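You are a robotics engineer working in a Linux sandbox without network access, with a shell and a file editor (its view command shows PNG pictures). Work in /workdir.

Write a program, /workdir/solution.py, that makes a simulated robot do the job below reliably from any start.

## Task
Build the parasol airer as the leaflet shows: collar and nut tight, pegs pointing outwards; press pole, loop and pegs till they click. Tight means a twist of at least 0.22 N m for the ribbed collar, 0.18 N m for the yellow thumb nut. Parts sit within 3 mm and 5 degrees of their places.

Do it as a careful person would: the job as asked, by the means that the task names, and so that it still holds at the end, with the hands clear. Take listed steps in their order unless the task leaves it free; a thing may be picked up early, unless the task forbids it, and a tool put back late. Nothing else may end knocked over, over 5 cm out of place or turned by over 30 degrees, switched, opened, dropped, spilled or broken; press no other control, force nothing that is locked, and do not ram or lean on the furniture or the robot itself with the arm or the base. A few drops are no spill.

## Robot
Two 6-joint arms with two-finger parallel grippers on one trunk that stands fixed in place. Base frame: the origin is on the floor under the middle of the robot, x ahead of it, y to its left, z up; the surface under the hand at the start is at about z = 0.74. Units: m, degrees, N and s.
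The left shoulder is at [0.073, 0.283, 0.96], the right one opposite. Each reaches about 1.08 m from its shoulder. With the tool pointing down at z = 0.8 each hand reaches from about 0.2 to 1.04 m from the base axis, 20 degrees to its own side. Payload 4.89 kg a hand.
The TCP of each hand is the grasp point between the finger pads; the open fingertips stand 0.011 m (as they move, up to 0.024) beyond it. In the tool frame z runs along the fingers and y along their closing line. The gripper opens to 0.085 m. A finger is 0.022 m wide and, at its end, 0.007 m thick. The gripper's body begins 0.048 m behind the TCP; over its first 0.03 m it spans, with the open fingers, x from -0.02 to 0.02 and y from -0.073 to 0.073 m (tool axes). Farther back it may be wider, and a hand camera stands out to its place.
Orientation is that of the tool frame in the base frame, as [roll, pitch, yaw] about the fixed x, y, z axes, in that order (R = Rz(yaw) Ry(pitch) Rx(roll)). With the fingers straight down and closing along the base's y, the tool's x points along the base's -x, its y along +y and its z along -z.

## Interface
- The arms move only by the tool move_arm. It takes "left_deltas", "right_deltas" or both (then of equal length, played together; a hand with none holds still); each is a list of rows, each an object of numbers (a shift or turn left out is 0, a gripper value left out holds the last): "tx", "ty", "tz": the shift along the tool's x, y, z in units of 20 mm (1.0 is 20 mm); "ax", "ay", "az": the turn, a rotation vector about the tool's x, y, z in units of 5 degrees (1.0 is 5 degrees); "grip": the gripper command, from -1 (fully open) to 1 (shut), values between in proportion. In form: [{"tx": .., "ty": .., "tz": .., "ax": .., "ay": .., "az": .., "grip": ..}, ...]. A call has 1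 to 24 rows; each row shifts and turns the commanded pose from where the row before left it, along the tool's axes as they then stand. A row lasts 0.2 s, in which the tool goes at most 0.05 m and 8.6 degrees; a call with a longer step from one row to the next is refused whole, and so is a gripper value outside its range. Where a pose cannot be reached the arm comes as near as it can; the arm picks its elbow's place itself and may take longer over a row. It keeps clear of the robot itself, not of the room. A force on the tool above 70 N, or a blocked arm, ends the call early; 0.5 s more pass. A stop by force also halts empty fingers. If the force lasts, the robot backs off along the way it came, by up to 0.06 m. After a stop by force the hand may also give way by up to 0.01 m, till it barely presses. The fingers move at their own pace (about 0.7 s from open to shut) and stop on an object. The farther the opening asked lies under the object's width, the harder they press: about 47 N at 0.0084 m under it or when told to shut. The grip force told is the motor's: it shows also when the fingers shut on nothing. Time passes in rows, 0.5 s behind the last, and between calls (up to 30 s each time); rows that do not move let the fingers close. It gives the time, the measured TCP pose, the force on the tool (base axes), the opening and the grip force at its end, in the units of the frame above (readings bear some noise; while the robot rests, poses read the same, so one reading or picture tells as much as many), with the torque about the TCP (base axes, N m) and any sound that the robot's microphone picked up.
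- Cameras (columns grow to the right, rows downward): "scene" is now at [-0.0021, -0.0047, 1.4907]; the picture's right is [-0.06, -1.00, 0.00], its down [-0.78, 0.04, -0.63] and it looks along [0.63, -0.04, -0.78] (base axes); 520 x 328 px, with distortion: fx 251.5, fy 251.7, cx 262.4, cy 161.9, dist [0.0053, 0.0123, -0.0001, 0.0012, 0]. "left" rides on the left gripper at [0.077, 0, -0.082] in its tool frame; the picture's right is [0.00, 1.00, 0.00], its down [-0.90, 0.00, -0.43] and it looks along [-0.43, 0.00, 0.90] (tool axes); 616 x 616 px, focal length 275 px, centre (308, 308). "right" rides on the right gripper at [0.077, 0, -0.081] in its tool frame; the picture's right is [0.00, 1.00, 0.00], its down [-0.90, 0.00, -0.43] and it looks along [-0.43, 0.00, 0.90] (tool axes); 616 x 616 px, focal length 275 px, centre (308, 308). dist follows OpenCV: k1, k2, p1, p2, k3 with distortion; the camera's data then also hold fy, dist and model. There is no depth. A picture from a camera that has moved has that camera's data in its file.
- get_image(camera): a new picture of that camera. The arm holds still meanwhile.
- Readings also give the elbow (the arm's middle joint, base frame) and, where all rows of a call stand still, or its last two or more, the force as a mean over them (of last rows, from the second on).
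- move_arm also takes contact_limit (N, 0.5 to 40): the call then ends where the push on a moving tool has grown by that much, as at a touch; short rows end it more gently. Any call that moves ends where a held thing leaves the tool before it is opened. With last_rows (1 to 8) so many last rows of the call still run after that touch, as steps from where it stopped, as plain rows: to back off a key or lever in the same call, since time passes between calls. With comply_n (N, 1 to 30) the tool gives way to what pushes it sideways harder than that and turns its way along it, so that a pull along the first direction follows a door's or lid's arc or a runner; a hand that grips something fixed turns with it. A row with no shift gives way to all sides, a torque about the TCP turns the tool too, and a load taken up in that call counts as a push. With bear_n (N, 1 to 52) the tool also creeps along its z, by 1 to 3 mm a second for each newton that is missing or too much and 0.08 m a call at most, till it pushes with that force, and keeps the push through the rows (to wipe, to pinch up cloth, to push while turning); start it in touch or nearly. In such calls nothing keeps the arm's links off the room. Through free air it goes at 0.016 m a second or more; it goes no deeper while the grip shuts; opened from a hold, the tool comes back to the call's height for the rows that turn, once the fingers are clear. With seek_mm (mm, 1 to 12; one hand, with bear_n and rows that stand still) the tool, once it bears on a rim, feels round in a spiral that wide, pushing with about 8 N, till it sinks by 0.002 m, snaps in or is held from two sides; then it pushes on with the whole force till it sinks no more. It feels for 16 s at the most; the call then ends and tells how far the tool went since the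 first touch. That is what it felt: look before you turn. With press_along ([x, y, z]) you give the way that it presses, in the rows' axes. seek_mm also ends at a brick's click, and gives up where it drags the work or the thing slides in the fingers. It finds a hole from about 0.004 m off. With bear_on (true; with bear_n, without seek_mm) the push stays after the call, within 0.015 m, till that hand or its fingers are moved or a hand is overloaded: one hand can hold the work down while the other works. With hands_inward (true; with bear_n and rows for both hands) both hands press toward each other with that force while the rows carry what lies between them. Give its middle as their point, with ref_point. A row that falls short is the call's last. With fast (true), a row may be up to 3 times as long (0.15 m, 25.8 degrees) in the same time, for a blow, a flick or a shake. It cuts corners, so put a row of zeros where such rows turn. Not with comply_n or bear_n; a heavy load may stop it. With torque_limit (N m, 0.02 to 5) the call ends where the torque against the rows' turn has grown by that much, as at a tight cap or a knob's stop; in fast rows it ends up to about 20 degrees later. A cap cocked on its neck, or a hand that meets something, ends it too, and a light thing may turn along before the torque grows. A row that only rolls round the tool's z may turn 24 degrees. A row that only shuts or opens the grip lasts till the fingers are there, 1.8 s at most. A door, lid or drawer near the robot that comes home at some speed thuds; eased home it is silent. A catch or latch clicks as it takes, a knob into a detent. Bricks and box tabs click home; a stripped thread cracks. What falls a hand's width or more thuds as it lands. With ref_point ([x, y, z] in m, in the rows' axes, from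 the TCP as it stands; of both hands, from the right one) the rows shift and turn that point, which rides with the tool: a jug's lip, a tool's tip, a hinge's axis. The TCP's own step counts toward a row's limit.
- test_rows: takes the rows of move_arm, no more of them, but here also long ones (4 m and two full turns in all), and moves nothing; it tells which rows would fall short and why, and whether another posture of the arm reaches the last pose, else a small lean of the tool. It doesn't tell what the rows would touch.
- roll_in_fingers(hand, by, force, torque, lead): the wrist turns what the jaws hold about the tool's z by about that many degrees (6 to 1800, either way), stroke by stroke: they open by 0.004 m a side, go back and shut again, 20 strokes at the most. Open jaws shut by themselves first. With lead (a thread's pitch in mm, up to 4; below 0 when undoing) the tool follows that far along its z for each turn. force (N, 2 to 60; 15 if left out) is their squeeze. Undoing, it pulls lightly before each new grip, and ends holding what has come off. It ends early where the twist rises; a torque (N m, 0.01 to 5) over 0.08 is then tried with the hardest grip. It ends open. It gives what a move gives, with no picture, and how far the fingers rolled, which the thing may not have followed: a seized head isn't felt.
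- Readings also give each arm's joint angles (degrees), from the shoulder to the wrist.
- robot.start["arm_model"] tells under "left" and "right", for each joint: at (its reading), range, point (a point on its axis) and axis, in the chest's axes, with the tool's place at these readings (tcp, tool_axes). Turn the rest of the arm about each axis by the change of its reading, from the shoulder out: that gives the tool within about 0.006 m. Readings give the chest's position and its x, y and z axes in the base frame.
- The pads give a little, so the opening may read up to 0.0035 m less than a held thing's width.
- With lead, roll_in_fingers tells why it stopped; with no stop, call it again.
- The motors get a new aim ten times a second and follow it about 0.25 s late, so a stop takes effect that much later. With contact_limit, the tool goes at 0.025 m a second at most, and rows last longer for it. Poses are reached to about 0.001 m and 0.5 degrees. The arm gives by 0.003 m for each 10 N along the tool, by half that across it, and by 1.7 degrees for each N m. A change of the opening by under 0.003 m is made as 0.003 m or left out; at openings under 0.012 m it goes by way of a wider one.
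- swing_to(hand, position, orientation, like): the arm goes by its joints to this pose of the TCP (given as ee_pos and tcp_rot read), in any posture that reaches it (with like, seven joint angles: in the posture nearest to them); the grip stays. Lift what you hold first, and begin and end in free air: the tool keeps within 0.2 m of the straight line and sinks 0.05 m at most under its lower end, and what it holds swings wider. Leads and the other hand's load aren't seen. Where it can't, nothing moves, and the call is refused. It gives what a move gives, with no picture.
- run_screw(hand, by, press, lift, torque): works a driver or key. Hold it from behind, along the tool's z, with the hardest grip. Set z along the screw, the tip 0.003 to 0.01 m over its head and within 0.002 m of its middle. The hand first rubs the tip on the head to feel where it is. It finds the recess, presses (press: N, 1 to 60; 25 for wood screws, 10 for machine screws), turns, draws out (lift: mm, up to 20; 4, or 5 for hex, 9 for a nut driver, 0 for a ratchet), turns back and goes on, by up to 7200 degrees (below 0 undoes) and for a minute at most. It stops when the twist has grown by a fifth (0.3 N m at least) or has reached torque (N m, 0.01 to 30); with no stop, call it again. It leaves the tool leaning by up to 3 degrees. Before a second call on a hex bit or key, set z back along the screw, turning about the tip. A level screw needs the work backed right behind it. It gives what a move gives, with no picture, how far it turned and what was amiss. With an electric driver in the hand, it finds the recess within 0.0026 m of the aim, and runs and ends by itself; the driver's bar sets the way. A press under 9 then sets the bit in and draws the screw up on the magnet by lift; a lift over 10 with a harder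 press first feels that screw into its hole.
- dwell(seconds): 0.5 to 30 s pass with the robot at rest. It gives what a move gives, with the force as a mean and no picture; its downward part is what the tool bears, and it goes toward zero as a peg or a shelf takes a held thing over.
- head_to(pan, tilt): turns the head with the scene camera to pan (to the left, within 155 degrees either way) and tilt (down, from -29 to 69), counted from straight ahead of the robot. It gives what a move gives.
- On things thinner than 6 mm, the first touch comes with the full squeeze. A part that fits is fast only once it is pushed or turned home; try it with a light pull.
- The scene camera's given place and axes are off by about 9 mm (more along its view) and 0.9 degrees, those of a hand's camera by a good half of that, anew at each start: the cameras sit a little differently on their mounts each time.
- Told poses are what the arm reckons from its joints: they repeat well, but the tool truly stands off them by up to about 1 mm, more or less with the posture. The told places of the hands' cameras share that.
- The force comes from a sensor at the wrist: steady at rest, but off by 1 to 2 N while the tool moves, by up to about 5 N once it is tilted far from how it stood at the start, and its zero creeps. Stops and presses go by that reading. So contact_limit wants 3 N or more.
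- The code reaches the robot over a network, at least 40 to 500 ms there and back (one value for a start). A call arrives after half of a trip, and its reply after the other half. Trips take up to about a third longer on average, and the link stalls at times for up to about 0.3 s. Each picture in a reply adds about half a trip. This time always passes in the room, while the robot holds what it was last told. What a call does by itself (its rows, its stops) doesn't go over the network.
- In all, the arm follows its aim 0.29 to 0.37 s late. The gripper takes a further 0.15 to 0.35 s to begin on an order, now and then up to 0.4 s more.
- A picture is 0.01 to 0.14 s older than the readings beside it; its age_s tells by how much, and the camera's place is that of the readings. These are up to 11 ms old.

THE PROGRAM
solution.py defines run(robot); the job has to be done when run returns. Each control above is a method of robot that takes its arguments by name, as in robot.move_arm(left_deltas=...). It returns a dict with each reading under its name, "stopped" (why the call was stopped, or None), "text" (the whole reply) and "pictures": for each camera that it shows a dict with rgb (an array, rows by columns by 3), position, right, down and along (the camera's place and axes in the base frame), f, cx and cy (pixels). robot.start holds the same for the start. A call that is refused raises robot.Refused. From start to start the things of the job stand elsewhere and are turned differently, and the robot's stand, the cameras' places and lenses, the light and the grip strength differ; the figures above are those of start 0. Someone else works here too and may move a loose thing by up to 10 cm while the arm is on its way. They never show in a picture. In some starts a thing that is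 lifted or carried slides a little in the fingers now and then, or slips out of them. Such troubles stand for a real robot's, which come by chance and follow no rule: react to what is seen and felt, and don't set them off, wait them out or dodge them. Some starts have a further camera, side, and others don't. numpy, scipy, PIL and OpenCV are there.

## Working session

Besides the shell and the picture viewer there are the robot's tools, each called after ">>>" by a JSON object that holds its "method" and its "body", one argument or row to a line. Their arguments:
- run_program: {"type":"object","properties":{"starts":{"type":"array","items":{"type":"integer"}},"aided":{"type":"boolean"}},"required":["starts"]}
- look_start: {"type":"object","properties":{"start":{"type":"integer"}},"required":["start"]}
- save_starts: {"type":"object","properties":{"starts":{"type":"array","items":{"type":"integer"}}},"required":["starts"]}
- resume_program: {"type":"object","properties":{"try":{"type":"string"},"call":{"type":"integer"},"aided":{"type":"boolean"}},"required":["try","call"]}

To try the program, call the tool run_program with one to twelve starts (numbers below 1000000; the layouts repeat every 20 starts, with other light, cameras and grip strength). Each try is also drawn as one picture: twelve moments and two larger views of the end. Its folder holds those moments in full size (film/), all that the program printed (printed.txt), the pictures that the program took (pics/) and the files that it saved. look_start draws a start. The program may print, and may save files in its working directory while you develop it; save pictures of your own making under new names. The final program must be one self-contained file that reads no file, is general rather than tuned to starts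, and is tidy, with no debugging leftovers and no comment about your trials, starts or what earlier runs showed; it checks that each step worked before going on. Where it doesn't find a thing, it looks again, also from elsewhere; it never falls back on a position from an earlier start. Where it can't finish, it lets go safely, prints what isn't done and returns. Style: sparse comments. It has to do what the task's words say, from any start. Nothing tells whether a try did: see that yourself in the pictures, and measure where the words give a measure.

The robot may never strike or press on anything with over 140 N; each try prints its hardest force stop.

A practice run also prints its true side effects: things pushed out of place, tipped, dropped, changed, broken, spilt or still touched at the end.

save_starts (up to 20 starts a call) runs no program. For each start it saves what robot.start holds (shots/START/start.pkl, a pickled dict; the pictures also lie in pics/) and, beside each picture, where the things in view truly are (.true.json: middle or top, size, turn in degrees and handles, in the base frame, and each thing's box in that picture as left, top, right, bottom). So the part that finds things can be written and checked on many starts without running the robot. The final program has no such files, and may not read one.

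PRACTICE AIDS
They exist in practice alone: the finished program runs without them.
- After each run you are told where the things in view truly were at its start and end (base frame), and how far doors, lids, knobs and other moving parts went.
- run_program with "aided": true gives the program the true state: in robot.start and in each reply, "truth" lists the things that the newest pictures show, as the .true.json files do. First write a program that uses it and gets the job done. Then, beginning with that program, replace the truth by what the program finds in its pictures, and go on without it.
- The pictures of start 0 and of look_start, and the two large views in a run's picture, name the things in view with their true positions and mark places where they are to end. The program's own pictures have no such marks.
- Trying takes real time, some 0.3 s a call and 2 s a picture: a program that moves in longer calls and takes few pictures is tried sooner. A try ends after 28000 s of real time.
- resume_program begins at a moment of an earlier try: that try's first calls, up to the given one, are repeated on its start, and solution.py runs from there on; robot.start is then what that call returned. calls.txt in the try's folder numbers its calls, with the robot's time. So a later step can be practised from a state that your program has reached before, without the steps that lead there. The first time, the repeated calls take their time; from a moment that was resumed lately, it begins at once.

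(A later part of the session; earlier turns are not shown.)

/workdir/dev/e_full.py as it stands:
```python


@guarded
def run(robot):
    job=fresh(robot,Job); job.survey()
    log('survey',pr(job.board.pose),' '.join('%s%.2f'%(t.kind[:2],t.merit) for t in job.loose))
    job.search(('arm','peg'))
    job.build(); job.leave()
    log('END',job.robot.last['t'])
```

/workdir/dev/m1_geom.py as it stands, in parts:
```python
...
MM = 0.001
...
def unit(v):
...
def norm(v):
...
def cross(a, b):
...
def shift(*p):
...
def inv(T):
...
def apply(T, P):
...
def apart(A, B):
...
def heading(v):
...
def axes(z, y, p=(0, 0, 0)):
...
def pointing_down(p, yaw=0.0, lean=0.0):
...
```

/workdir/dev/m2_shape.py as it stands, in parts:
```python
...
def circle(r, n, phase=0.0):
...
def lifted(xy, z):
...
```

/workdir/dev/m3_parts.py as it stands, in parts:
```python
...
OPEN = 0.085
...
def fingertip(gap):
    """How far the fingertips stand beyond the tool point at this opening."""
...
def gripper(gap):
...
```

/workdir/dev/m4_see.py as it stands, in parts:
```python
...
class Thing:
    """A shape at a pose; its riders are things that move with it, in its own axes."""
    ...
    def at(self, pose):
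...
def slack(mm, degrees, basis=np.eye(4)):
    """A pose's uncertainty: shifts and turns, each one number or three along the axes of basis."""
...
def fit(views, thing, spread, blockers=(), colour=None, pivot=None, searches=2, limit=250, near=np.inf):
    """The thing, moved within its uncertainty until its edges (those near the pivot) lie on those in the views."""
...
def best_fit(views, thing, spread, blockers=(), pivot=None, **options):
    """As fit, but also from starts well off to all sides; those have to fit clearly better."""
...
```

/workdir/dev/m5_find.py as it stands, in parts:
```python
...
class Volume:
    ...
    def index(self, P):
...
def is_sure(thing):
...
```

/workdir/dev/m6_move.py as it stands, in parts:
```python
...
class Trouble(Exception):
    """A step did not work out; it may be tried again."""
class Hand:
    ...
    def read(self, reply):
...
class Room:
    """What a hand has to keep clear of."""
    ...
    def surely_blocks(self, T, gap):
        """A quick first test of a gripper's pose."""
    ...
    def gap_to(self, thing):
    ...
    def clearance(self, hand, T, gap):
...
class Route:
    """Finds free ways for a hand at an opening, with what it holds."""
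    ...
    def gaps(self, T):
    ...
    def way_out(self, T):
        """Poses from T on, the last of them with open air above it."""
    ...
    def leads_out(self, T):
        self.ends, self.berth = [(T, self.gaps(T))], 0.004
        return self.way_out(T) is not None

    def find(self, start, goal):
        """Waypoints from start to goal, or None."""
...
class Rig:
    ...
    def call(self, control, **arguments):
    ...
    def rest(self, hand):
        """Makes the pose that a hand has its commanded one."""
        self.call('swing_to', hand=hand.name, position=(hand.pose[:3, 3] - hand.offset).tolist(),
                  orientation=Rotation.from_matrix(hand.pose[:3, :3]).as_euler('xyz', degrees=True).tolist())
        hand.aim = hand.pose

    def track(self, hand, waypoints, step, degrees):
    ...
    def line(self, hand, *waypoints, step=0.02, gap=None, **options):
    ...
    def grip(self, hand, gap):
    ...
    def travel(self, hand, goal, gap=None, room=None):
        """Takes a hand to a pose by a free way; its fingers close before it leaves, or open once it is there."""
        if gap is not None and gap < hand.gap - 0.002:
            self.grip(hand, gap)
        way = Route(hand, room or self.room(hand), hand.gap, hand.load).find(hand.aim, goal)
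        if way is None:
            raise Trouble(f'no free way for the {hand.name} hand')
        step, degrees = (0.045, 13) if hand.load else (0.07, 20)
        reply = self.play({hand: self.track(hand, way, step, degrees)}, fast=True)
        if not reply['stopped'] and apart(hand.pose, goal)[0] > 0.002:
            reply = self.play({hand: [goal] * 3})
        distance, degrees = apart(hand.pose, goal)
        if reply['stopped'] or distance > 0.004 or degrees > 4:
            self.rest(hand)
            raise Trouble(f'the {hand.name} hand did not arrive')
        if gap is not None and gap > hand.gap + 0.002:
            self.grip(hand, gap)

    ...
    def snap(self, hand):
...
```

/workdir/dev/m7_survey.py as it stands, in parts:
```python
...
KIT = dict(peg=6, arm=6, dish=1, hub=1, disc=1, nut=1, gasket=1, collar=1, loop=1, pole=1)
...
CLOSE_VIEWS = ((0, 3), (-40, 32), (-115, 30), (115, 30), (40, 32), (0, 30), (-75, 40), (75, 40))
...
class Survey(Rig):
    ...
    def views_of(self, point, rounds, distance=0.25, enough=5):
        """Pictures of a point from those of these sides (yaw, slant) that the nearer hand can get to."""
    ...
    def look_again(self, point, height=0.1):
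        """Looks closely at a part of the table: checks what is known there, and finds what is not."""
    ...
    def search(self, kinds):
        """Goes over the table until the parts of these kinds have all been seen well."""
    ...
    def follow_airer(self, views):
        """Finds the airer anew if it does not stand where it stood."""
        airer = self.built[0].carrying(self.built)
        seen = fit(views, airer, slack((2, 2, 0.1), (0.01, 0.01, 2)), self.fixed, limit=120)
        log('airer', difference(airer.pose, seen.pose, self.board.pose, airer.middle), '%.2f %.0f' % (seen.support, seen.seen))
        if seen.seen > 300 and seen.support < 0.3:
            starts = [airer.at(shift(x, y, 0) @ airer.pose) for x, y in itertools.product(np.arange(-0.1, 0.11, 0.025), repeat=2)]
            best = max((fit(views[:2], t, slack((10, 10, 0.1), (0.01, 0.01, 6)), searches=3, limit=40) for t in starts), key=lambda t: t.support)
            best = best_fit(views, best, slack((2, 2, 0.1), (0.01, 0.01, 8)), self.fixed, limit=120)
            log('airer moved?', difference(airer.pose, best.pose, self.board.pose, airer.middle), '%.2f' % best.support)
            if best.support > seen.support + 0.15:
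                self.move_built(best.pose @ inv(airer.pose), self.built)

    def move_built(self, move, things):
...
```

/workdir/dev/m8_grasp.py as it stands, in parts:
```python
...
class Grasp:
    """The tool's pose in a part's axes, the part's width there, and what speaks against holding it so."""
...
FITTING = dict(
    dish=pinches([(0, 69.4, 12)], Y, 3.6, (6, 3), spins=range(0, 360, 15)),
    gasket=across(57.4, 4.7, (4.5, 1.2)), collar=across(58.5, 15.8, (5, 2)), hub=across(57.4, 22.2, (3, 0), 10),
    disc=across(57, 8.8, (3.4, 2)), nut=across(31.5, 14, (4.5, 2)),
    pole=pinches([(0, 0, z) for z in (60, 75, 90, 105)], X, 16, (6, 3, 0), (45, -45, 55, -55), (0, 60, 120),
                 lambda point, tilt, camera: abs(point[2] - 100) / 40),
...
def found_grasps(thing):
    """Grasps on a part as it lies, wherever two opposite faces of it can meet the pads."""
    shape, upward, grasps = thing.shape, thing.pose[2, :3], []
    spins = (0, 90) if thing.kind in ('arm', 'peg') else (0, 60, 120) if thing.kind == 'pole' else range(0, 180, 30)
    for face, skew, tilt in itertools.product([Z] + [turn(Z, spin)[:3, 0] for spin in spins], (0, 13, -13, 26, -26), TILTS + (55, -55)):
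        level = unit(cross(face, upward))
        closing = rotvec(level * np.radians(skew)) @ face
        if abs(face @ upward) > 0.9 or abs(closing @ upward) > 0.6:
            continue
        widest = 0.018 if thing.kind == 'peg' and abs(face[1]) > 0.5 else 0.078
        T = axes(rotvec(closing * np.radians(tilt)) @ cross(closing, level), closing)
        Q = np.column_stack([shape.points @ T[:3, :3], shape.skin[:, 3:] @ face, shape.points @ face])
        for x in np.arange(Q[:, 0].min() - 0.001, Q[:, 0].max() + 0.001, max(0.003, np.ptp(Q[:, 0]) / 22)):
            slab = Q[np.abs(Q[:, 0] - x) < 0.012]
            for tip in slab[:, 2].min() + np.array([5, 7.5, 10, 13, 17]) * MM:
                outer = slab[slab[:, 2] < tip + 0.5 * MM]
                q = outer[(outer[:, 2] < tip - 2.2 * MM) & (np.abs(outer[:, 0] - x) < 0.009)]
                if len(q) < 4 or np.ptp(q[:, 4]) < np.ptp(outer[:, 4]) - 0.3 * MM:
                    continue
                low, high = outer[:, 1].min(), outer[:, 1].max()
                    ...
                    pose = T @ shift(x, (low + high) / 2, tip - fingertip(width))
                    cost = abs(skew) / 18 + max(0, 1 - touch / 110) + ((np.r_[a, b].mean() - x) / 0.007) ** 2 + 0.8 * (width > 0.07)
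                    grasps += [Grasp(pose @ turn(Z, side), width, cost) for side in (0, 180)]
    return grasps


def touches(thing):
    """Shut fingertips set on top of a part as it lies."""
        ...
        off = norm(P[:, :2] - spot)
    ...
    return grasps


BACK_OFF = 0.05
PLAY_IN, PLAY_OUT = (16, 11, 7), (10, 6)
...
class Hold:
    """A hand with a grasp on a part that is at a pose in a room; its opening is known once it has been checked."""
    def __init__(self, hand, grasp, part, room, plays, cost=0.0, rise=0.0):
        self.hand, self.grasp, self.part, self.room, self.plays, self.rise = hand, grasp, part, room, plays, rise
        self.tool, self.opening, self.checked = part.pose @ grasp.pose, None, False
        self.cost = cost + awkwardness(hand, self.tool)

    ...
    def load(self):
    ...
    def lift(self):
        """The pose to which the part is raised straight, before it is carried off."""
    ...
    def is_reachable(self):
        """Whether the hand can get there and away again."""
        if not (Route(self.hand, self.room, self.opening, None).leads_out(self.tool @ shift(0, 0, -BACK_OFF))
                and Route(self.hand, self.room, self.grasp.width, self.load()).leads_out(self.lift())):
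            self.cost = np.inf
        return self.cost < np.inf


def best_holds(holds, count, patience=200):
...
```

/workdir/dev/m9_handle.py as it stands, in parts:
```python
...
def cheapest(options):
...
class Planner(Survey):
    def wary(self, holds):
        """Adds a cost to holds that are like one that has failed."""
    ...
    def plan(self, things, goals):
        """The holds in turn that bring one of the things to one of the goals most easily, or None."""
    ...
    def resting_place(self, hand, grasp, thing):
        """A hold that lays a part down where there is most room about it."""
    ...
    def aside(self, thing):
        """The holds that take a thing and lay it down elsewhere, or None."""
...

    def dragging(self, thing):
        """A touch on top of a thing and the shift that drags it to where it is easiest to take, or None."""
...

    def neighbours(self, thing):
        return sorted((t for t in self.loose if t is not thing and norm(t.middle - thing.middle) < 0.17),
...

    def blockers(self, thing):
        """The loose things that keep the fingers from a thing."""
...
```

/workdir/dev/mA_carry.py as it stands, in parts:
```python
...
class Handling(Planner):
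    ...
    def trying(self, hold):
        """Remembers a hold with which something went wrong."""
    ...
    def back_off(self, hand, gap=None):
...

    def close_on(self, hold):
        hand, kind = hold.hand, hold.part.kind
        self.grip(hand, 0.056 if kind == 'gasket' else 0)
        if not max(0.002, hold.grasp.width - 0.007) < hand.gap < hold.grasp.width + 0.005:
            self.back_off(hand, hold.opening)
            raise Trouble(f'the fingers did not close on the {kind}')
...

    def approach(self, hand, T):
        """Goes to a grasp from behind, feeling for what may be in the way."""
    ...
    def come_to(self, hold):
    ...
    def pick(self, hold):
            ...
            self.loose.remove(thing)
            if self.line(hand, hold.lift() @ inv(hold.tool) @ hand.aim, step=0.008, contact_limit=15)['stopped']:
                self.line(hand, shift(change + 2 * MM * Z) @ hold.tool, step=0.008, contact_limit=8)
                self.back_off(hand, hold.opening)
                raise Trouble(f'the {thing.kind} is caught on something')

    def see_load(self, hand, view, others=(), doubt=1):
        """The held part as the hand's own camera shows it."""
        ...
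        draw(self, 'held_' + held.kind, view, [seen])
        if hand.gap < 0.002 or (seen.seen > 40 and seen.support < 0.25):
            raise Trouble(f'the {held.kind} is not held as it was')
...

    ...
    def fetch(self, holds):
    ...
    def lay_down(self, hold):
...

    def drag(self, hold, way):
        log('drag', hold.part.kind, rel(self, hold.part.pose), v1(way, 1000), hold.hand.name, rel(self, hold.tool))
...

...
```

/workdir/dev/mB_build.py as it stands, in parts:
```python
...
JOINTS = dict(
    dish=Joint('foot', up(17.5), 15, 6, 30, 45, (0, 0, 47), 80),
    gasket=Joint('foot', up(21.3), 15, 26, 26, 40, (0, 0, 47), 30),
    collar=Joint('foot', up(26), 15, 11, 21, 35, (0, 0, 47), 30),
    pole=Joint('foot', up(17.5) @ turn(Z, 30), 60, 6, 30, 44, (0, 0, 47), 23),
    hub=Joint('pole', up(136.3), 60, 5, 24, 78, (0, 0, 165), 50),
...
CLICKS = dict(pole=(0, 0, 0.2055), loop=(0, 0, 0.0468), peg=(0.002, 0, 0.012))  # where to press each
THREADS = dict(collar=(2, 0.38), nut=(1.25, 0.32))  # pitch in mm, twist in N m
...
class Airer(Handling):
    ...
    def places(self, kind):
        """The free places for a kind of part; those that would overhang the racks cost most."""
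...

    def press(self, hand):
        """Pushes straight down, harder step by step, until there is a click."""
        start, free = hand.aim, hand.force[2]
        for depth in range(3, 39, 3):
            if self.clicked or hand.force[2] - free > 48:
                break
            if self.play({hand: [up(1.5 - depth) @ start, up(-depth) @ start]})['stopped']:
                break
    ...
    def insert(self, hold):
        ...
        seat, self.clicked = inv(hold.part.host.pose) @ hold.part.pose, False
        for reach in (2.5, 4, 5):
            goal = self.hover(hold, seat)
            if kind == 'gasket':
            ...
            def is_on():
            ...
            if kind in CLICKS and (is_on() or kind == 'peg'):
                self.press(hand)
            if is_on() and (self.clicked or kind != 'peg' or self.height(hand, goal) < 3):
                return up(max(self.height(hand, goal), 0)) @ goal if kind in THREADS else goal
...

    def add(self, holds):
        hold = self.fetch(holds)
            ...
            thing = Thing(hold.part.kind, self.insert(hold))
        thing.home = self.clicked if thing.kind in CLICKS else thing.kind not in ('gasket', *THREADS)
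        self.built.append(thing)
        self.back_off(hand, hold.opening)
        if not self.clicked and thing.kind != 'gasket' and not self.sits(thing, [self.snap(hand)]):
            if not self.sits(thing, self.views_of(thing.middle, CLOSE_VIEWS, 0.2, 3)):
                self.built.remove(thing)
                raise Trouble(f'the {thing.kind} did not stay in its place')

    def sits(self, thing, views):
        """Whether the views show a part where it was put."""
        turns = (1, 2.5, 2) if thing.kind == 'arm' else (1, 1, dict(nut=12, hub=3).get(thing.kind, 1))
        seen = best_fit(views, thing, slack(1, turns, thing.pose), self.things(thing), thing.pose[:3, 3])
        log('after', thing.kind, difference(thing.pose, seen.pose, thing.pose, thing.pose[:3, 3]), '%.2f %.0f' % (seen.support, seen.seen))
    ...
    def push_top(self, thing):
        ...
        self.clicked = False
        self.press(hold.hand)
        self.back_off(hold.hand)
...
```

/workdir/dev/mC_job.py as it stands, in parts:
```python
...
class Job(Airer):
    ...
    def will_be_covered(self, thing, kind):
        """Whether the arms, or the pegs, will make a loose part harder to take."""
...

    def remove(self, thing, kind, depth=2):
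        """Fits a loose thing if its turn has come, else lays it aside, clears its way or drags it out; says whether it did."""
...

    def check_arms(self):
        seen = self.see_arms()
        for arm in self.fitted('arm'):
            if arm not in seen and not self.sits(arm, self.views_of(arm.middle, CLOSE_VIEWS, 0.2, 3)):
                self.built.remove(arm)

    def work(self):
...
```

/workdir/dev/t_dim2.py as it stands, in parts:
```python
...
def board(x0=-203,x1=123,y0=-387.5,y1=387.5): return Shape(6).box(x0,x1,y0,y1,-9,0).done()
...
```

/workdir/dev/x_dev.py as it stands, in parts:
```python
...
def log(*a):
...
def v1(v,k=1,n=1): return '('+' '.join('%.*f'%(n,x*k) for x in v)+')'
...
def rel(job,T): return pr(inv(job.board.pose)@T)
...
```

```bash
cd /workdir/dev; python3 - <<'EOF'
import re
def sub(f,a,b):
    s=open(f).read(); assert s.count(a)==1,(f,a,s.count(a)); open(f,'w').write(s.replace(a,b))
# commanded pose
sub('m6_move.py','''        self.call('swing_to', hand=hand.name, position=(hand.pose[:3, 3] - hand.offset).tolist(),
                  orientation=Rotation.from_matrix(hand.pose[:3, :3]).as_euler('xyz', degrees=True).tolist())
        hand.aim = hand.pose
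''','''        T = hand.pose
        self.call('swing_to', hand=hand.name, position=(T[:3, 3] - hand.offset).tolist(),
                  orientation=Rotation.from_matrix(T[:3, :3]).as_euler('xyz', degrees=True).tolist())
        hand.aim = T
''')
sub('m6_move.py','''        way = Route(hand, room or self.room(hand), hand.gap, hand.load).find(hand.aim, goal)
        if way is None:
''','''        route = Route(hand, room or self.room(hand), hand.gap, hand.load)
        way = route.find(hand.aim, goal)
        if way is None:
            if not hand.load and not route.leads_out(hand.aim):
                self.line(hand, hand.aim @ shift(0, 0, -0.04), step=0.008, contact_limit=8)
''')
sub('m6_move.py','''        self.ends, self.berth = [(T, self.gaps(T))], 0.004
        return self.way_out(T) is not None
''','''        self.ends, self.berth = [(T, self.gaps(T))], 0.004
        return self.way_out(T)
''')
sub('m8_grasp.py','''        if not (Route(self.hand, self.room, self.opening, None).leads_out(self.tool @ shift(0, 0, -BACK_OFF))
                and Route(self.hand, self.room, self.grasp.width, self.load()).leads_out(self.lift())):
            self.cost = np.inf
''','''        self.way_out = (Route(self.hand, self.room, self.opening, None).leads_out(self.tool @ shift(0, 0, -BACK_OFF))
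                        and Route(self.hand, self.room, self.grasp.width, self.load()).leads_out(self.lift()))
        if not self.way_out:
            self.cost = np.inf
''')
sub('m8_grasp.py',"self.tool, self.opening, self.checked = part.pose @ grasp.pose, None, False","self.tool, self.opening, self.way_out, self.checked = part.pose @ grasp.pose, None, None, False")
sub('m8_grasp.py',"cost = abs(skew) / 18 + max","cost = (skew / 15) ** 2 + max")
s=open('m8_grasp.py').read(); a=s.index('def touches'); b=s.index('BACK_OFF = ')
s=s[:a]+'''def touches(thing, direction):
    """Shut fingertips set beside a part as it lies, to push it in a direction."""
    T = axes(Z, cross(Z, direction), apply(thing.pose, thing.shape.points.mean(0)))
    P, grasps = apply(inv(T) @ thing.pose, thing.shape.points), []
    for yaw, lean, offset in itertools.product(range(0, 360, 45), (0, 20, -20), (0, 6, -6, 14, -14, 28, -28)):
        pose = pointing_down((0, offset * MM, 0), yaw, lean) @ shift(0, 0, -fingertip(0))
        G = apply(pose, gripper(0).points)
        rise = P[:, 2].min() + 2.5 * MM - G[:, 2].min()
        G = G[G[:, 2] + rise < max(P[:, 2].max(), P[:, 2].min() + 6 * MM)]
        met = P[(P[:, 1] > G[:, 1].min()) & (P[:, 1] < G[:, 1].max())]
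        if len(met) and np.ptp(met[:, 1]) > 4 * MM:
            first = met[met[:, 0] < met[:, 0].min() + 1.5 * MM].mean(0)
            cost = abs(first[1]) / 0.015 + abs(first[1] - offset * MM) / 0.01 + abs(lean) / 40
            grasps.append(Grasp(inv(thing.pose) @ T @ shift(first[0] - G[:, 0].max() - RUN_UP, 0, rise) @ pose, 0, cost, True))
    return grasps


'''+s[b:].replace('BACK_OFF = 0.05','BACK_OFF, RUN_UP = 0.05, 0.005')
open('m8_grasp.py','w').write(s)
s=open('m9_handle.py').read(); a=s.index('    def dragging'); b=s.index('    def neighbours')
s=s[:a]+'''    def pushing(self, thing, limit, without):
        """A touch beside a thing and the shift that pushes it to where its hardship is least and under limit, or None."""
        whole, room = Room(self.things(), self.board), Room(self.things(thing), self.board)
        need, options = min(room.gap_to(thing.at(shift(MM * Z) @ thing.pose)), 0) - 0.5 * MM, []
        along = heading(thing.pose[:3, np.argmax(np.ptp(thing.shape.hull, axis=0))])
        for direction in lifted(circle(1, 12, along), 0):
            grasps = [g for g in touches(thing, direction) if not whole.surely_blocks(thing.pose @ g.pose, 0)]
            holds = best_holds(self.wary([Hold(hand, g, thing, whole, (0,), g.cost) for hand in self.hands for g in grasps]), 10, 60)
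            for steps in range(1, 17):
                way = 0.008 * steps * direction
                moved = thing.at(shift(way) @ thing.pose)
                holds = [h for h in holds if room.clearance(h.hand, shift(way + RUN_UP * direction) @ h.tool, 0) > 1.5 * MM]
                if (not holds or room.gap_to(moved.at(shift(MM * Z) @ moved.pose)) < need
                        or self.board.distance(np.array([moved.middle, thing.middle])) @ (1, -1) > 0.01):
                    break
                if steps in (2, 4, 7, 11, 16):
                    moved.grasps = thing.grasps
                    hardship = self.hardship(moved, [], [thing, *without])
                    if hardship < limit:
                        options.append((hardship + holds[0].cost / 3 + steps / 20 + self.random.random() / 2, holds, way))
        return next(((hold, way) for _, holds, way in cheapest(options) for hold in holds[:3]
                     if all(Route(hold.hand, room, 0, None).leads_out(shift(k * way) @ hold.tool @ shift(0, 0, -BACK_OFF)) for k in (0, 1))), None)

'''+s[b:]
open('m9_handle.py','w').write(s)
s=open('mA_carry.py').read(); a=s.index('    def drag(')
s=s[:a]+'''    def push(self, hold, way):
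        log('push', hold.part.kind, rel(self, hold.part.pose), v1(way, 1000), hold.hand.name, rel(self, hold.tool))
        self.spot = hold.part.middle
        with self.trying(hold) as hand:
            self.come_to(hold)
            self.approach(hand, hold.tool)
            self.line(hand, shift(way + RUN_UP * unit(way)) @ hold.tool, step=0.006, contact_limit=8)
            way = np.clip((hand.pose - hold.tool)[:3, 3] @ unit(way) - RUN_UP, 0, None) * unit(way)
            self.line(hand, shift(way) @ hold.tool)
            self.back_off(hand)
        hold.part.pose = shift(way) @ hold.part.pose

    def put_away(self, hand):
        hold = self.resting_place(hand, Grasp(inv(hand.load.pose), hand.gap, 0, True), hand.held()[0])
        if hold:
            self.lay_down(hold)

    def put_down_here(self, hand):
        held = hand.held()[0]
        drop, self.spot = apply(held.pose, held.shape.hull)[:, 2].min() - self.board.pose[2, 3], held.middle
        self.line(hand, shift(0, 0, -max(drop, MM)) @ hand.aim, step=0.006, contact_limit=5)
        self.back_off(hand, min(hand.gap + 0.008, OPEN))

    def free_hands(self):
        """Lays down what the hands still hold; returns the spots where things may now lie."""
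        spots = [self.spot]
        for hand, put in itertools.product(self.hands, (self.put_away, self.put_away, self.put_down_here)):
            if hand.load and (hand.gap < 0.002 or (hand.squeeze < 10 and hand.load.kind != 'gasket')):
                hand.load = None
            if hand.load:
                with contextlib.suppress(Trouble):
                    put(hand)
                spots += [] if self.spot is spots[-1] else [self.spot]
        return spots[::-1]
'''
open('mA_carry.py','w').write(s)
sub('mA_carry.py','''    def close_on(self, hold):
        hand, kind = hold.hand, hold.part.kind
        self.grip(hand, 0.056 if kind == 'gasket' else 0)
        if not max(0.002, hold.grasp.width - 0.007) < hand.gap < hold.grasp.width + 0.005:
''','''    def close_lightly(self, hand, gap):
        """Closes till the pads just touch, since squeezed rubber folds and drops; says whether they do."""
        width = 0
        for _ in range(12):
            self.grip(hand, gap)
            if hand.squeeze < 1.3 and hand.gap < width + 0.25 * MM:
                return True
            if hand.squeeze < 1.3:
                gap -= 0.35 * MM
            else:
                width, gap = hand.gap, gap + (0.3 * hand.squeeze - 0.2) * MM
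            self.grip(hand, gap + 0.005)
        return False

    def close_on(self, hold):
        hand, kind = hold.hand, hold.part.kind
        closed = self.close_lightly(hand, hold.grasp.width - 1.6 * MM) if kind == 'gasket' else self.grip(hand, 0)
        if not closed or not max(0.002, hold.grasp.width - 0.007) < hand.gap < hold.grasp.width + 0.005:
''')
sub('mA_carry.py','''            if self.line(hand, hold.lift() @ inv(hold.tool) @ hand.aim, step=0.008, contact_limit=15)['stopped']:
                self.line(hand, shift(change + 2 * MM * Z) @ hold.tool, step=0.008, contact_limit=8)
                self.back_off(hand, hold.opening)
                raise Trouble(f'the {thing.kind} is caught on something')
''','''            way = [shift(change) @ T for T in hold.way_out]
            if self.line(hand, *way, step=0.008, contact_limit=12)['stopped']:
                self.line(hand, shift(change + 2 * MM * Z) @ hold.tool, step=0.008, contact_limit=8)
                self.back_off(hand, hold.opening)
                raise Trouble(f'the {thing.kind} is caught on something')
''')
sub('mA_carry.py',"(seen.seen > 40 and seen.support < 0.25)","(seen.seen > 40 and seen.support < (0.33 if held.kind == 'gasket' else 0.25))")
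# pressing
sub('mB_build.py','''    def press(self, hand):
        """Pushes straight down, harder step by step, until there is a click."""
        start, free = hand.aim, hand.force[2]
        for depth in range(3, 39, 3):
            if self.clicked or hand.force[2] - free > 48:
                break
''','''    def press(self, hand, seat, stall=48):
        """Pushes straight down, harder step by step, until there is a click; seat is the tool's height there, and the
        push ends at the stall force while the tool is well above it."""
        start, free = hand.aim, hand.force[2]
        for depth in range(3, 39, 3):
            height = hand.pose[2, 3] - seat
            if self.clicked or hand.force[2] - free > (stall if height > 0.0045 else 48) or height < -0.007:
                break
''')
sub('mB_build.py',"        for reach in (2.5, 4, 5):\n","        for reach, stall in ((2.5, 17), (4, 23), (5, 30)):\n")
sub('mB_build.py','''                self.press(hand)
            if is_on()''','''                self.press(hand, (goal @ inv(hand.load.pose))[2, 3], stall)
                if not self.clicked:
                    self.see_load(hand, self.snap(hand), self.things(), 2)
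            if is_on()''')
sub('mB_build.py',"self.press(hold.hand)","self.press(hold.hand, hold.tool[2, 3] - 0.005)")
sub('m7_survey.py','''        seen = fit(views, airer, slack((2, 2, 0.1), (0.01, 0.01, 2)), self.fixed, limit=120)
''','''        seen = best_fit(views, airer, slack((3, 3, 0.1), (0.01, 0.01, 5 if len(self.built) > 7 else 0.5)), self.fixed, limit=120)
''')
sub('m7_survey.py','''            if best.support > seen.support + 0.15:
                self.move_built(best.pose @ inv(airer.pose), self.built)
''','''            seen = best if best.support > seen.support + 0.08 else seen
        distance, degrees = apart(seen.pose, airer.pose)
        if seen.seen > 1000 and seen.support > 0.3 and (distance > 0.0035 or degrees > 2):
            self.move_built(seen.pose @ inv(airer.pose), self.built)
''')
s=open('mC_job.py').read(); a=s.index('    def remove('); b=s.index('    def check_arms')
s=s[:a]+'''    def nudge(self, thing, limit=np.inf, without=()):
        """Pushes a thing to where it is easier to take; says whether it did."""
        touch = self.asides <= 24 and self.pushing(thing, limit, without)
        if touch:
            self.asides += 1
            self.push(*touch)
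            self.look_again(thing.middle)
        return bool(touch)

    def carry_out(self, holds):
        """Fits a part or lays it aside, unless its grasp is so poor that a push is better."""
        pick = holds[0]
        if pick.cost > 2.4 and pick.grasp not in FITTING[pick.part.kind] and self.nudge(pick.part, pick.cost - 0.7):
            return
        if isinstance(holds[-1].part, Place):
            self.add(holds)
        else:
            self.asides += 1
            self.lay_down(self.fetch(holds))
            self.look_again(self.spot)

    def remove(self, thing, kind, depth=2):
        """Fits a loose thing if its turn has come, else lays it aside, clears its way or pushes it out; says whether it did."""
        holds = (thing.kind == kind and self.plan([thing], self.places(kind))) or (self.asides <= 24 and self.aside(thing))
        if holds:
            self.carry_out(holds)
            return True
        return self.asides <= 24 and (
            (depth > 0 and any(self.remove(other, kind, depth - 1) for other in self.blockers(thing)))
            or self.nudge(thing, without=self.loose)
            or (depth > 0 and any(self.remove(other, kind, 0) for other in self.neighbours(thing)[:3])))

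    def adopt(self, things):
        """Counts one of the things as fitted if it is seen to sit in a free place; says whether one does."""
        for thing, place in itertools.product(things, self.places(things[0].kind)):
            off = (thing.pose - place.pose)[:3, 3]
            if norm(off[:2]) < 0.003 and abs(off[2]) < min(JOINTS[thing.kind].on, 8) * MM and apart(thing.pose, place.pose)[1] < 9:
                self.loose.remove(thing)
                self.count_in(Thing(thing.kind, shift(off * Z) @ place.pose if thing.kind in THREADS else place.pose), False)
                return True
        return False

    def step(self, kind):
        """Fits one part of a kind, or moves one thing to that end."""
        if not any(t.kind == kind and is_sure(t) for t in self.loose):
            self.search([kind])
        things = [t for t in self.loose if t.kind == kind]
        things = [t for t in things if is_sure(t)] or things
        if not things:
            raise Trouble(f'no {kind} is to be seen')
        if self.adopt(things):
            return
        if KIT[kind] > 1:
            urgent = [t for t in self.loose if self.will_be_covered(t, kind)]
            urgent.sort(key=lambda t: (t.kind == kind, norm(t.middle - self.built[0].middle)))
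            log('urgent', [(t.kind, v1(t.middle - self.board.pose[:3, 3], 1000, 0)) for t in urgent])
            if any(self.remove(thing, kind) for thing in urgent):
                return
        holds = self.plan(things, self.places(kind))
        if holds:
            self.carry_out(holds)
        elif not any(self.remove(thing, kind) for thing in things):
            self.spot = things[0].middle
            raise Trouble(f'there is no way to take the {kind}')

'''+s[b:]
open('mC_job.py','w').write(s)
sub('mB_build.py','''    def add(self, holds):''','''    def count_in(self, thing, clicked):
        thing.home = clicked if thing.kind in CLICKS else thing.kind not in ('gasket', *THREADS)
        self.built.append(thing)

    def add(self, holds):''')
sub('mB_build.py','''        thing.home = self.clicked if thing.kind in CLICKS else thing.kind not in ('gasket', *THREADS)
        self.built.append(thing)
''','''        self.count_in(thing, self.clicked)
''')
EOF
grep -n "def circle" -A4 m*.py; grep -n "def heading" -A3 m*.py; grep -n "def best_fit" -A16 m4_see.py; cat mock.py t_walk.py; cat mk.sh
```

```text
m2_shape.py:6:def circle(r, n, phase=0.0):
m2_shape.py-7-    a = np.radians(phase) + 2 * np.pi * np.arange(n) / n
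m2_shape.py-8-    return np.reshape(r, (-1, 1)) * np.column_stack([np.cos(a), np.sin(a)])
m2_shape.py-9-
m2_shape.py-10-
m1_geom.py:75:def heading(v):
m1_geom.py-76-    return np.degrees(np.arctan2(v[1], v[0]))
m1_geom.py-77-
m1_geom.py-78-
180:def best_fit(views, thing, spread, blockers=(), pivot=None, **options):
181-    """As fit, but also from starts well off to all sides; those have to fit clearly better."""
182-    pivot = thing.middle if pivot is None else pivot
183-    best = fit(views, thing, 0.5 * spread, blockers, pivot=pivot, **options)
184-    worth = best.support + 0.02
185-    for x in np.vstack([np.zeros(6), 2 * np.eye(6), -2 * np.eye(6)]):
186-        start = thing.at(displaced(spread @ x, pivot) @ thing.pose)
187-        if not x.any() or norm(apply(start.pose, thing.shape.hull) - apply(thing.pose, thing.shape.hull)).max() > 1.5 * MM:
188-            found = fit(views, start, spread, blockers, pivot=pivot, **options)
189-            if found.support * min(1, found.seen / max(0.7 * best.seen, 1)) > worth:
190-                best, worth = found, found.support
191-    return best
192-
193-
194-def shake(strength, J, weight, x, width, random):
195-    """A random search for the small change of pose that puts most samples on edges."""
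196-    half = strength.shape[1] // 2
"""python3 mock.py CHECKPOINT : runs ../solution.py against a kinematic stand-in (fits return their prior)"""
import os,sys; os.environ['OMP_NUM_THREADS']='1'; os.environ['OPENBLAS_NUM_THREADS']='1'
G={'__name__':'sol'}; exec(compile(open('/workdir/solution.py').read(),'solution.py','exec'),G); globals().update({k:v for k,v in G.items() if k!='__name__'})
class Mock:
    class Refused(Exception): pass
    def __init__(s,job):
        s.job=job; s.T={h.name:shift(-h.offset)@h.pose for h in job.hands}; s.gap={h.name:h.gap for h in job.hands}; s.t=0; s.start=s.reply(); s.rows=0
    def reply(s,text=''):
        r=dict(t=s.t,stopped=None,text=text)
        for h,T in s.T.items(): r.update({h+'_ee_pos':list(T[:3,3]),h+'_tcp_rot':list(Rotation.from_matrix(T[:3,:3]).as_euler('xyz',degrees=True)),h+'_finger_gap':s.gap[h],h+'_grip_force':30,h+'_ft_force':[0,0,0],h+"_moment":[0,0,0],h+"_joint angles":[0]*7})
        return r
    def move_arm(s,**kw):
        text=''
        for h in s.T:
            rows=kw.get(h+'_deltas',[]); assert len(rows)<=24; k=3 if kw.get('fast') else 1
            if kw.get('contact_limit')==7 and 24>len(rows)>3: rows=rows[:-2]
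            if kw.get('contact_limit')==35 and rows: rows=[dict(tz=34/20)]*1+[{}]*3
            for r in rows:
                d=np.array([r.get(k,0) for k in('tx','ty','tz')])*.02; a=np.array([r.get(k,0) for k in('ax','ay','az')])*5
                assert norm(d)<=.05*k and (norm(a)<=8.6*k or (norm(a[:2])<1e-6 and abs(a[2])<=24)),(d,a)
                s.T[h]=s.T[h]@frame(rotvec(np.radians(a)),d); s.t+=.2
                if 'grip' in r: s.gap[h]=(1-r['grip'])/2*.085
        s.t+=.8
        rows=kw.get('left_deltas',kw.get('right_deltas'))
        r=s.reply('heard: snap' if len(rows)==2 and len(kw)==1 else '')
        if kw.get('contact_limit') in(7,35) and 24>len(rows)>3: r['stopped']='touch'
        return r
    def roll_in_fingers(s,**kw): s.t+=120; return s.reply('fingers rolled: 2200.0 | stopped')
    def dwell(s,**kw): return s.reply()
    def swing_to(s,**kw): return s.reply()
    def get_image(s,camera):
        H=getattr(s.job,camera); C=s.T[camera]@H.told
        return dict(pictures={camera:dict(rgb=np.full((616,616,3),128,np.uint8),f=274.8,cx=308,cy=308,position=C[:3,3],right=C[:3,0],down=C[:3,1],along=C[:3,2])})
def nofit(views,thing,*a,**k):
    t=thing.at(thing.pose); t.support,t.seen=.6,200; return t
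def nojudge(views,t,b): t.tint,t.merit=.8,.55; return t
def install(job=None):
    G['fit']=G['best_fit']=nofit; G['Airer'].wring=lambda *a:True; G['judge']=nojudge; G['draw']=lambda *a,**k:None; G['checkpoint']=lambda *a:None
    real=G['Handling'].close_on
    def close_on(self,hold,*a):
        g=self.grip
        self.grip=lambda hand,gap,**k:g(hand,hold.grasp.width)
        try: return real(self,hold,*a)
        finally: del self.grip
    G['Handling'].close_on=close_on
if __name__=='__main__':
    os.chdir('/tmp'); open('log.txt','w').close(); install()
    def restore(robot,path,cls=None):
        job,n=Unpick(open(path,'rb')).load(); job.__class__=cls; upgrade(job); job.robot=Spy(Mock(job),n); job.robot.job=job; return job
    G['restore']=restore
    t=time.time(); G['run'](None); print('mock ok %.0fs'%(time.time()-t))
"""t_walk.py STARTS: the whole main loop against the mock"""
from mock import *
install()
G['Survey'].look_again=lambda self,*a:None
for s in sys.argv[1:]:
    G['LOG'][0]=open('/tmp/walk_%s.txt'%s,'w'); t=time.time()
    job,n=Unpick(open('lay/ck_%s.pkl'%s,'rb')).load(); job.__class__=Job; upgrade(job)
    for x in job.loose:
        x.merit=.6
        if x.kind in ROUND: x.pose=shift(*x.middle[:2],job.board.pose[2,3]+dict(gasket=.01,disc=.0075).get(x.kind,0))
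    job.robot=Spy(Mock(job),n); job.robot.job=job
    job.build(); job.leave()
    L=open('/tmp/walk_%s.txt'%s).read().split('\n')
    print(s,'%.0fs'%(time.time()-t),'sim %.0f'%job.robot.last['t'],'asides',job.asides,'handovers',sum(l.startswith('taker') for l in L),'worst',sorted([float(l.split('|')[0].split()[9]) for l in L if l.startswith('plan')])[-3:],[l[17:70] for l in L if l.startswith('TROUBLE')][:4],flush=True)
#!/bin/bash
# usage: mk.sh extra1.py extra2.py ...  -> solution.py from all m*.py modules plus the extras
cd /workdir/dev
for f in m[1-9]_*.py mA_*.py mB_*.py mC_*.py "$@"; do [ -f $f ] && grep -v -E '^from (m[0-9A-Z]|x_)[a-z_0-9]* import' $f; done > ../solution.py
python3 -m py_compile ../solution.py
```

```bash
cd /workdir/dev; python3 - <<'EOF'
def sub(f,a,b):
    s=open(f).read(); assert s.count(a)==1,(f,a,s.count(a)); open(f,'w').write(s.replace(a,b))
sub('mB_build.py','''        if not self.clicked:
            raise Trouble(f'the {thing.kind} does not click')
''','''        if not self.clicked:
            self.confirm(thing)
            print(f'The {thing.kind} sits in its place and was pressed hard, but no click was heard.')
''')
sub('mB_build.py','''        if not self.clicked and thing.kind != 'gasket' and not self.sits(thing, [self.snap(hand)]):
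            if not self.sits(thing, self.views_of(thing.middle, CLOSE_VIEWS, 0.2, 3)):
                self.built.remove(thing)
                raise Trouble(f'the {thing.kind} did not stay in its place')
''','''        if not self.clicked and thing.kind != 'gasket' and not self.sits(thing, [self.snap(hand)]):
            self.confirm(thing)

    def confirm(self, thing):
        if not self.sits(thing, self.views_of(thing.middle, CLOSE_VIEWS, 0.2, 3)):
            self.built.remove(thing)
            self.spot = thing.middle
            raise Trouble(f'the {thing.kind} did not stay in its place')
''')
sub('mC_job.py','''            if arm not in seen and not self.sits(arm, self.views_of(arm.middle, CLOSE_VIEWS, 0.2, 3)):
                self.built.remove(arm)
''','''            if arm not in seen:
                self.confirm(arm)
''')
sub('mock.py',"    G['Handling'].close_on=close_on","    G['Handling'].close_on=close_on; G['Handling'].close_lightly=lambda self,hand,gap:self.grip(hand,gap)")
sub('t_walk.py',"'asides',job.asides,","'asides',job.asides,'pushes',[l[:80] for l in L if l.startswith('push')],")
EOF
./mk.sh x_dev.py e_full.py; (timeout 550 python3 t_walk.py 13 0 1 2 3 5 6 > /tmp/w1.txt 2>&1 &  timeout 550 python3 t_walk.py 4 7 8 9 11 14 15 > /tmp/w2.txt 2>&1; wait); cat /tmp/w1.txt /tmp/w2.txt | cut -c1-400
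```

```text
13 72s sim 1024 asides 3 pushes ['push arm (-73.9 139.2 4.9) (88.8 -1.0 83.3) (-1.9 -15.9 0.0) left (-54.3 269.0 2'] handovers 10 worst [1.4, 2.1, 3.35] []
0 55s sim 917 asides 0 pushes [] handovers 7 worst [1.26, 1.41, 1.91] []
1 71s sim 986 asides 3 pushes ['push arm (-56.1 264.5 18.3) (-0.5 9.0 -92.2) (16.0 -0.6 0.0) left (-79.7 213.1 2'] handovers 8 worst [2.06, 2.26, 5.04] []
2 86s sim 1028 asides 5 pushes ['push peg (-37.5 322.7 15.9) (81.2 -1.8 -166.6) (-16.3 -53.6 0.0) left (-51.6 352', 'push peg (-53.8 269.1 15.9) (81.2 -1.8 -166.6) (-4.7 -15.3 0.0) left (-47.4 299.'] handovers 7 worst [0.9, 1.83, 1.93] []
3 61s sim 952 asides 2 pushes [] handovers 6 worst [1.5, 1.94, 2.09] []
5 65s sim 978 asides 2 pushes ['push peg (-94.4 218.5 6.6) (80.8 -32.9 118.4) (-50.8 117.5 0.0) right (-134.3 18'] handovers 6 worst [1.14, 1.24, 2.05] []
6 51s sim 931 asides 0 pushes [] handovers 8 worst [1.92, 1.94, 2.04] []
4 87s sim 1027 asides 7 pushes ['push peg (-54.0 385.7 15.5) (81.5 -1.0 -163.7) (-3.8 -15.5 0.0) left (-49.2 416.', 'push peg (-57.8 370.2 15.5) (81.5 -1.0 -163.7) (-3.8 -15.5 0.0) left (-52.3 403.'] handovers 6 worst [2.04, 3.18, 3.34] []
7 57s sim 953 asides 1 pushes [] handovers 7 worst [1.94, 1.99, 2.04] []
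8 64s sim 987 asides 1 pushes [] handovers 9 worst [1.52, 1.94, 4.42] []
9 60s sim 943 asides 2 pushes [] handovers 5 worst [1.91, 1.93, 1.99] []
11 71s sim 1005 asides 3 pushes ['push peg (-152.0 381.9 15.8) (80.8 -0.9 -84.4) (31.9 3.0 0.0) left (-178.9 368.2'] handovers 7 worst [1.93, 2.04, 2.36] []
14 86s sim 985 asides 4 pushes ['push peg (-77.2 210.2 16.2) (81.0 0.7 32.4) (3.8 -87.9 0.0) left (-76.0 294.7 29', 'push peg (-73.4 122.3 16.2) (81.0 0.7 32.4) (0.7 -16.0 0.0) left (-59.4 182.5 26', 'push peg (-140.7 375.8 16.4) (80.8 -0.4 -114.8) (14.5 -6.7 0.0) left (-170.8 377'] handovers 8 worst [1.86, 1.87, 1.97] []
15 63s sim 990 asides 2 pushes [] handovers 8 worst [1.9, 1.93, 2.06] []
```

>>> {"method": "run_program", "body": {
  "starts": [44,53,41,42]
}}

```text
start 44: the program ran to its end; ended at 3305 s after 1350 calls; force stops 0; side effects: none; picture: runs/028_start44/film.png
truly, at the start (base frame, m): drip dish middle [0.77, -0.385, 0.758], turned -90.0 degrees; dish gasket middle [0.635, -0.435, 0.761], turned -90.0 degrees; slotted hub middle [0.575, -0.255, 0.76], turned -90.0 degrees; airer arm middle [0.775, 0.272, 0.77], turned 0.0 degrees; airer arm middle [0.775, 0.235, 0.77], turned 0.0 degrees; airer arm middle [0.775, 0.198, 0.77], turned 0.0 degrees; airer arm middle [0.775, 0.161, 0.77], turned 0.0 degrees; airer arm middle [0.566, 0.151, 0.755], turned 109.0 degrees; airer arm middle [0.775, 0.087, 0.77], turned 0.0 degrees; clamp disc middle [0.567, -0.34, 0.761], turned -90.0 degrees; ribbed collar middle [0.695, -0.231, 0.757], turned 15.0 degrees; six-sided pole middle [0.57, -0.093, 0.769], turned 97.0 degrees; clip-on peg middle [0.672, 0.196, 0.754], turned 48.0 degrees; clip-on peg middle [0.627, 0.236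, 0.795], turned -180.0 degrees; clip-on peg middle [0.678, 0.27, 0.756], turned -164.0 degrees; clip-on peg middle [0.602, 0.128, 0.757], turned -26.0 degrees
truly, at the end (base frame, m): drip dish middle [0.736, -0.096, 0.776], turned -83.0 degrees; dish gasket middle [0.737, -0.096, 0.772], turned -91.0 degrees; slotted hub middle [0.736, -0.095, 0.914], turned -91.0 degrees; airer arm middle [0.739, -0.021, 0.927], turned 87.0 degrees; airer arm middle [0.802, -0.06, 0.927], turned 28.0 degrees; airer arm middle [0.671, -0.132, 0.927], turned -151.0 degrees; airer arm middle [0.8, -0.134, 0.927], turned -31.0 degrees; airer arm middle [0.673, -0.055, 0.927], turned 147.0 degrees; airer arm middle [0.734, -0.17, 0.927], turned -91.0 degrees; clamp disc middle [0.735, -0.095, 0.941], turned -101.0 degrees; ribbed collar middle [0.736, -0.096, 0.783], turned 8.0 degrees; six-sided pole middle [0.736, -0.096, 0.87], turned -31.0 degrees; clip-on peg middle [0.746, 0.041, 0.911], turned 87.0 degrees; clip-on peg middle [0.729, -0.233, 0.911], turned -91.0 degrees; clip-on peg middle [0.622, -0.018, 0.912], turned 147.0 degrees; clip-on peg middle [0.859, -0.034, 0.911], turned 30.0 degrees

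start 53: the program ran to its end; ended at 5346 s after 2532 calls; force stops 0; side effects: pa peg5 on the floor; picture: runs/028_start53/film.png
truly, at the start (base frame, m): drip dish middle [0.72, -0.335, 0.758], turned -90.0 degrees; dish gasket middle [0.585, -0.385, 0.761], turned -90.0 degrees; slotted hub middle [0.541, -0.2, 0.76], turned 25.0 degrees; airer arm middle [0.782, 0.325, 0.754], turned 128.0 degrees; airer arm middle [0.725, 0.285, 0.77], turned 0.0 degrees; airer arm middle [0.725, 0.248, 0.77], turned 0.0 degrees; airer arm middle [0.619, 0.154, 0.755], turned 83.0 degrees; airer arm middle [0.725, 0.174, 0.77], turned 0.0 degrees; airer arm middle [0.825, 0.105, 0.748], turned -93.0 degrees; clamp disc middle [0.517, -0.29, 0.761], turned -90.0 degrees; ribbed collar middle [0.655, -0.184, 0.757], turned 135.0 degrees; six-sided pole middle [0.52, -0.043, 0.769], turned 97.0 degrees; clip-on peg middle [0.607, 0.346, 0.752], turned -23.0 degrees; clip-on peg middle [0.525, 0.17, 0.756], turned -129.0 degrees; clip-on peg middle [0.483, 0.273, 0.754], turned 60.0 degrees; clip-on peg middle [0.51, 0.232, 0.756], turned -135.0 degrees
truly, at the end (base frame, m): drip dish middle [0.687, -0.042, 0.776], turned -97.0 degrees; dish gasket middle [0.688, -0.04, 0.772], turned -89.0 degrees; slotted hub middle [0.687, -0.041, 0.914], turned 30.0 degrees; airer arm middle [0.622, -0.003, 0.927], turned 149.0 degrees; airer arm middle [0.752, -0.076, 0.927], turned -28.0 degrees; airer arm middle [0.686, -0.115, 0.927], turned -91.0 degrees; airer arm middle [0.622, -0.078, 0.927], turned -150.0 degrees; airer arm middle [0.751, -0.003, 0.927], turned 31.0 degrees; airer arm middle [0.688, 0.034, 0.927], turned 89.0 degrees; clamp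 disc middle [0.686, -0.041, 0.941], turned -98.0 degrees; ribbed collar middle [0.687, -0.041, 0.783], turned 122.0 degrees; six-sided pole middle [0.687, -0.041, 0.87], turned -29.0 degrees; clip-on peg middle [0.57, 0.033, 0.911], turned 149.0 degrees; clip-on peg middle [0.566, -0.106, 0.911], turned -150.0 degrees; clip-on peg middle [0.681, -0.178, 0.911], turned -90.0 degrees; clip-on peg middle [0.693, 0.097, 0.911], turned 90.0 degrees
Not done: peg (1 of 6)

start 41: the program ran to its end; ended at 1814 s after 786 calls; force stops 0; side effects: none; picture: runs/028_start41/film.png
truly, at the start (base frame, m): drip dish middle [0.77, -0.285, 0.758], turned -90.0 degrees; dish gasket middle [0.635, -0.335, 0.761], turned -90.0 degrees; slotted hub middle [0.601, -0.162, 0.76], turned -164.0 degrees; airer arm middle [0.547, 0.236, 0.755], turned 74.0 degrees; airer arm middle [0.775, 0.335, 0.77], turned 0.0 degrees; airer arm middle [0.775, 0.298, 0.77], turned 0.0 degrees; airer arm middle [0.775, 0.261, 0.77], turned 0.0 degrees; airer arm middle [0.677, 0.22, 0.761], turned -92.0 degrees; airer arm middle [0.815, 0.157, 0.756], turned -174.0 degrees; clamp disc middle [0.567, -0.24, 0.761], turned -90.0 degrees; ribbed collar middle [0.805, -0.123, 0.757], turned 66.0 degrees; six-sided pole middle [0.57, 0.007, 0.769], turned 97.0 degrees; clip-on peg middle [0.84, 0.218, 0.756], turned -1.0 degrees; clip-on peg middle [0.545, 0.386, 0.756], turned -144.0 degrees; clip-on peg middle [0.678, 0.321, 0.762], turned -125.0 degrees; clip-on peg middle [0.627, 0.26, 0.795], turned -180.0 degrees
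truly, at the end (base frame, m): drip dish middle [0.739, 0.001, 0.776], turned -97.0 degrees; dish gasket middle [0.74, 0.002, 0.772], turned -94.0 degrees; slotted hub middle [0.739, 0.001, 0.914], turned -153.0 degrees; airer arm middle [0.741, 0.075, 0.927], turned 89.0 degrees; airer arm middle [0.804, 0.038, 0.927], turned 31.0 degrees; airer arm middle [0.735, -0.074, 0.927], turned -92.0 degrees; airer arm middle [0.803, -0.038, 0.927], turned -31.0 degrees; airer arm middle [0.676, 0.04, 0.927], turned 148.0 degrees; airer arm middle [0.673, -0.033, 0.927], turned -153.0 degrees; clamp disc middle [0.739, 0.0, 0.941], turned -98.0 degrees; ribbed collar middle [0.739, 0.001, 0.783], turned 57.0 degrees; six-sided pole middle [0.739, 0.001, 0.87], turned -34.0 degrees; clip-on peg middle [0.855, -0.075, 0.912], turned -31.0 degrees; clip-on peg middle [0.615, -0.057, 0.911], turned -152.0 degrees; clip-on peg middle [0.86, 0.066, 0.911], turned 32.0 degrees; clip-on peg middle [0.728, -0.136, 0.911], turned -93.0 degrees

start 42: the program ran to its end; ended at 1805 s after 698 calls; force stops 0; side effects: none; picture: runs/028_start42/film.png
truly, at the start (base frame, m): drip dish middle [0.62, -0.235, 0.758], turned -90.0 degrees; dish gasket middle [0.485, -0.285, 0.761], turned -90.0 degrees; slotted hub middle [0.617, -0.097, 0.76], turned -35.0 degrees; airer arm middle [0.625, 0.422, 0.77], turned 0.0 degrees; airer arm middle [0.625, 0.385, 0.77], turned 0.0 degrees; airer arm middle [0.625, 0.348, 0.77], turned 0.0 degrees; airer arm middle [0.625, 0.311, 0.77], turned 0.0 degrees; airer arm middle [0.625, 0.274, 0.77], turned 0.0 degrees; airer arm middle [0.625, 0.237, 0.77], turned 0.0 degrees; clamp disc middle [0.417, -0.19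, 0.761], turned -90.0 degrees; ribbed collar middle [0.49, -0.195, 0.757], turned -90.0 degrees; six-sided pole middle [0.42, 0.057, 0.769], turned 98.0 degrees; clip-on peg middle [0.385, 0.406, 0.754], turned 134.0 degrees; clip-on peg middle [0.384, 0.286, 0.754], turned 92.0 degrees; clip-on peg middle [0.543, 0.357, 0.756], turned -167.0 degrees; clip-on peg middle [0.453, 0.295, 0.756], turned -5.0 degrees
truly, at the end (base frame, m): drip dish middle [0.587, 0.06, 0.776], turned -88.0 degrees; dish gasket middle [0.586, 0.06, 0.772], turned -80.0 degrees; slotted hub middle [0.586, 0.06, 0.914], turned -21.0 degrees; airer arm middle [0.597, -0.014, 0.927], turned -82.0 degrees; airer arm middle [0.655, 0.031, 0.927], turned -23.0 degrees; airer arm middle [0.527, 0.013, 0.927], turned -142.0 degrees; airer arm middle [0.644, 0.106, 0.927], turned 38.0 degrees; airer arm middle [0.575, 0.133, 0.927], turned 98.0 degrees; airer arm middle [0.516, 0.087, 0.927], turned 158.0 degrees; clamp disc middle [0.585, 0.059, 0.941], turned -107.0 degrees; ribbed collar middle [0.586, 0.06, 0.783], turned -94.0 degrees; six-sided pole middle [0.586, 0.06, 0.87], turned 37.0 degrees; clip-on peg middle [0.386, 0.407, 0.754], turned 134.0 degrees; clip-on peg middle [0.384, 0.286, 0.754], turned 92.0 degrees; clip-on peg middle [0.543, 0.357, 0.756], turned -167.0 degrees; clip-on peg middle [0.453, 0.295, 0.756], turned -5.0 degrees
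Not done: nut (1 of 1)
Not done: loop (1 of 1)
Not done: peg (6 of 6)
```

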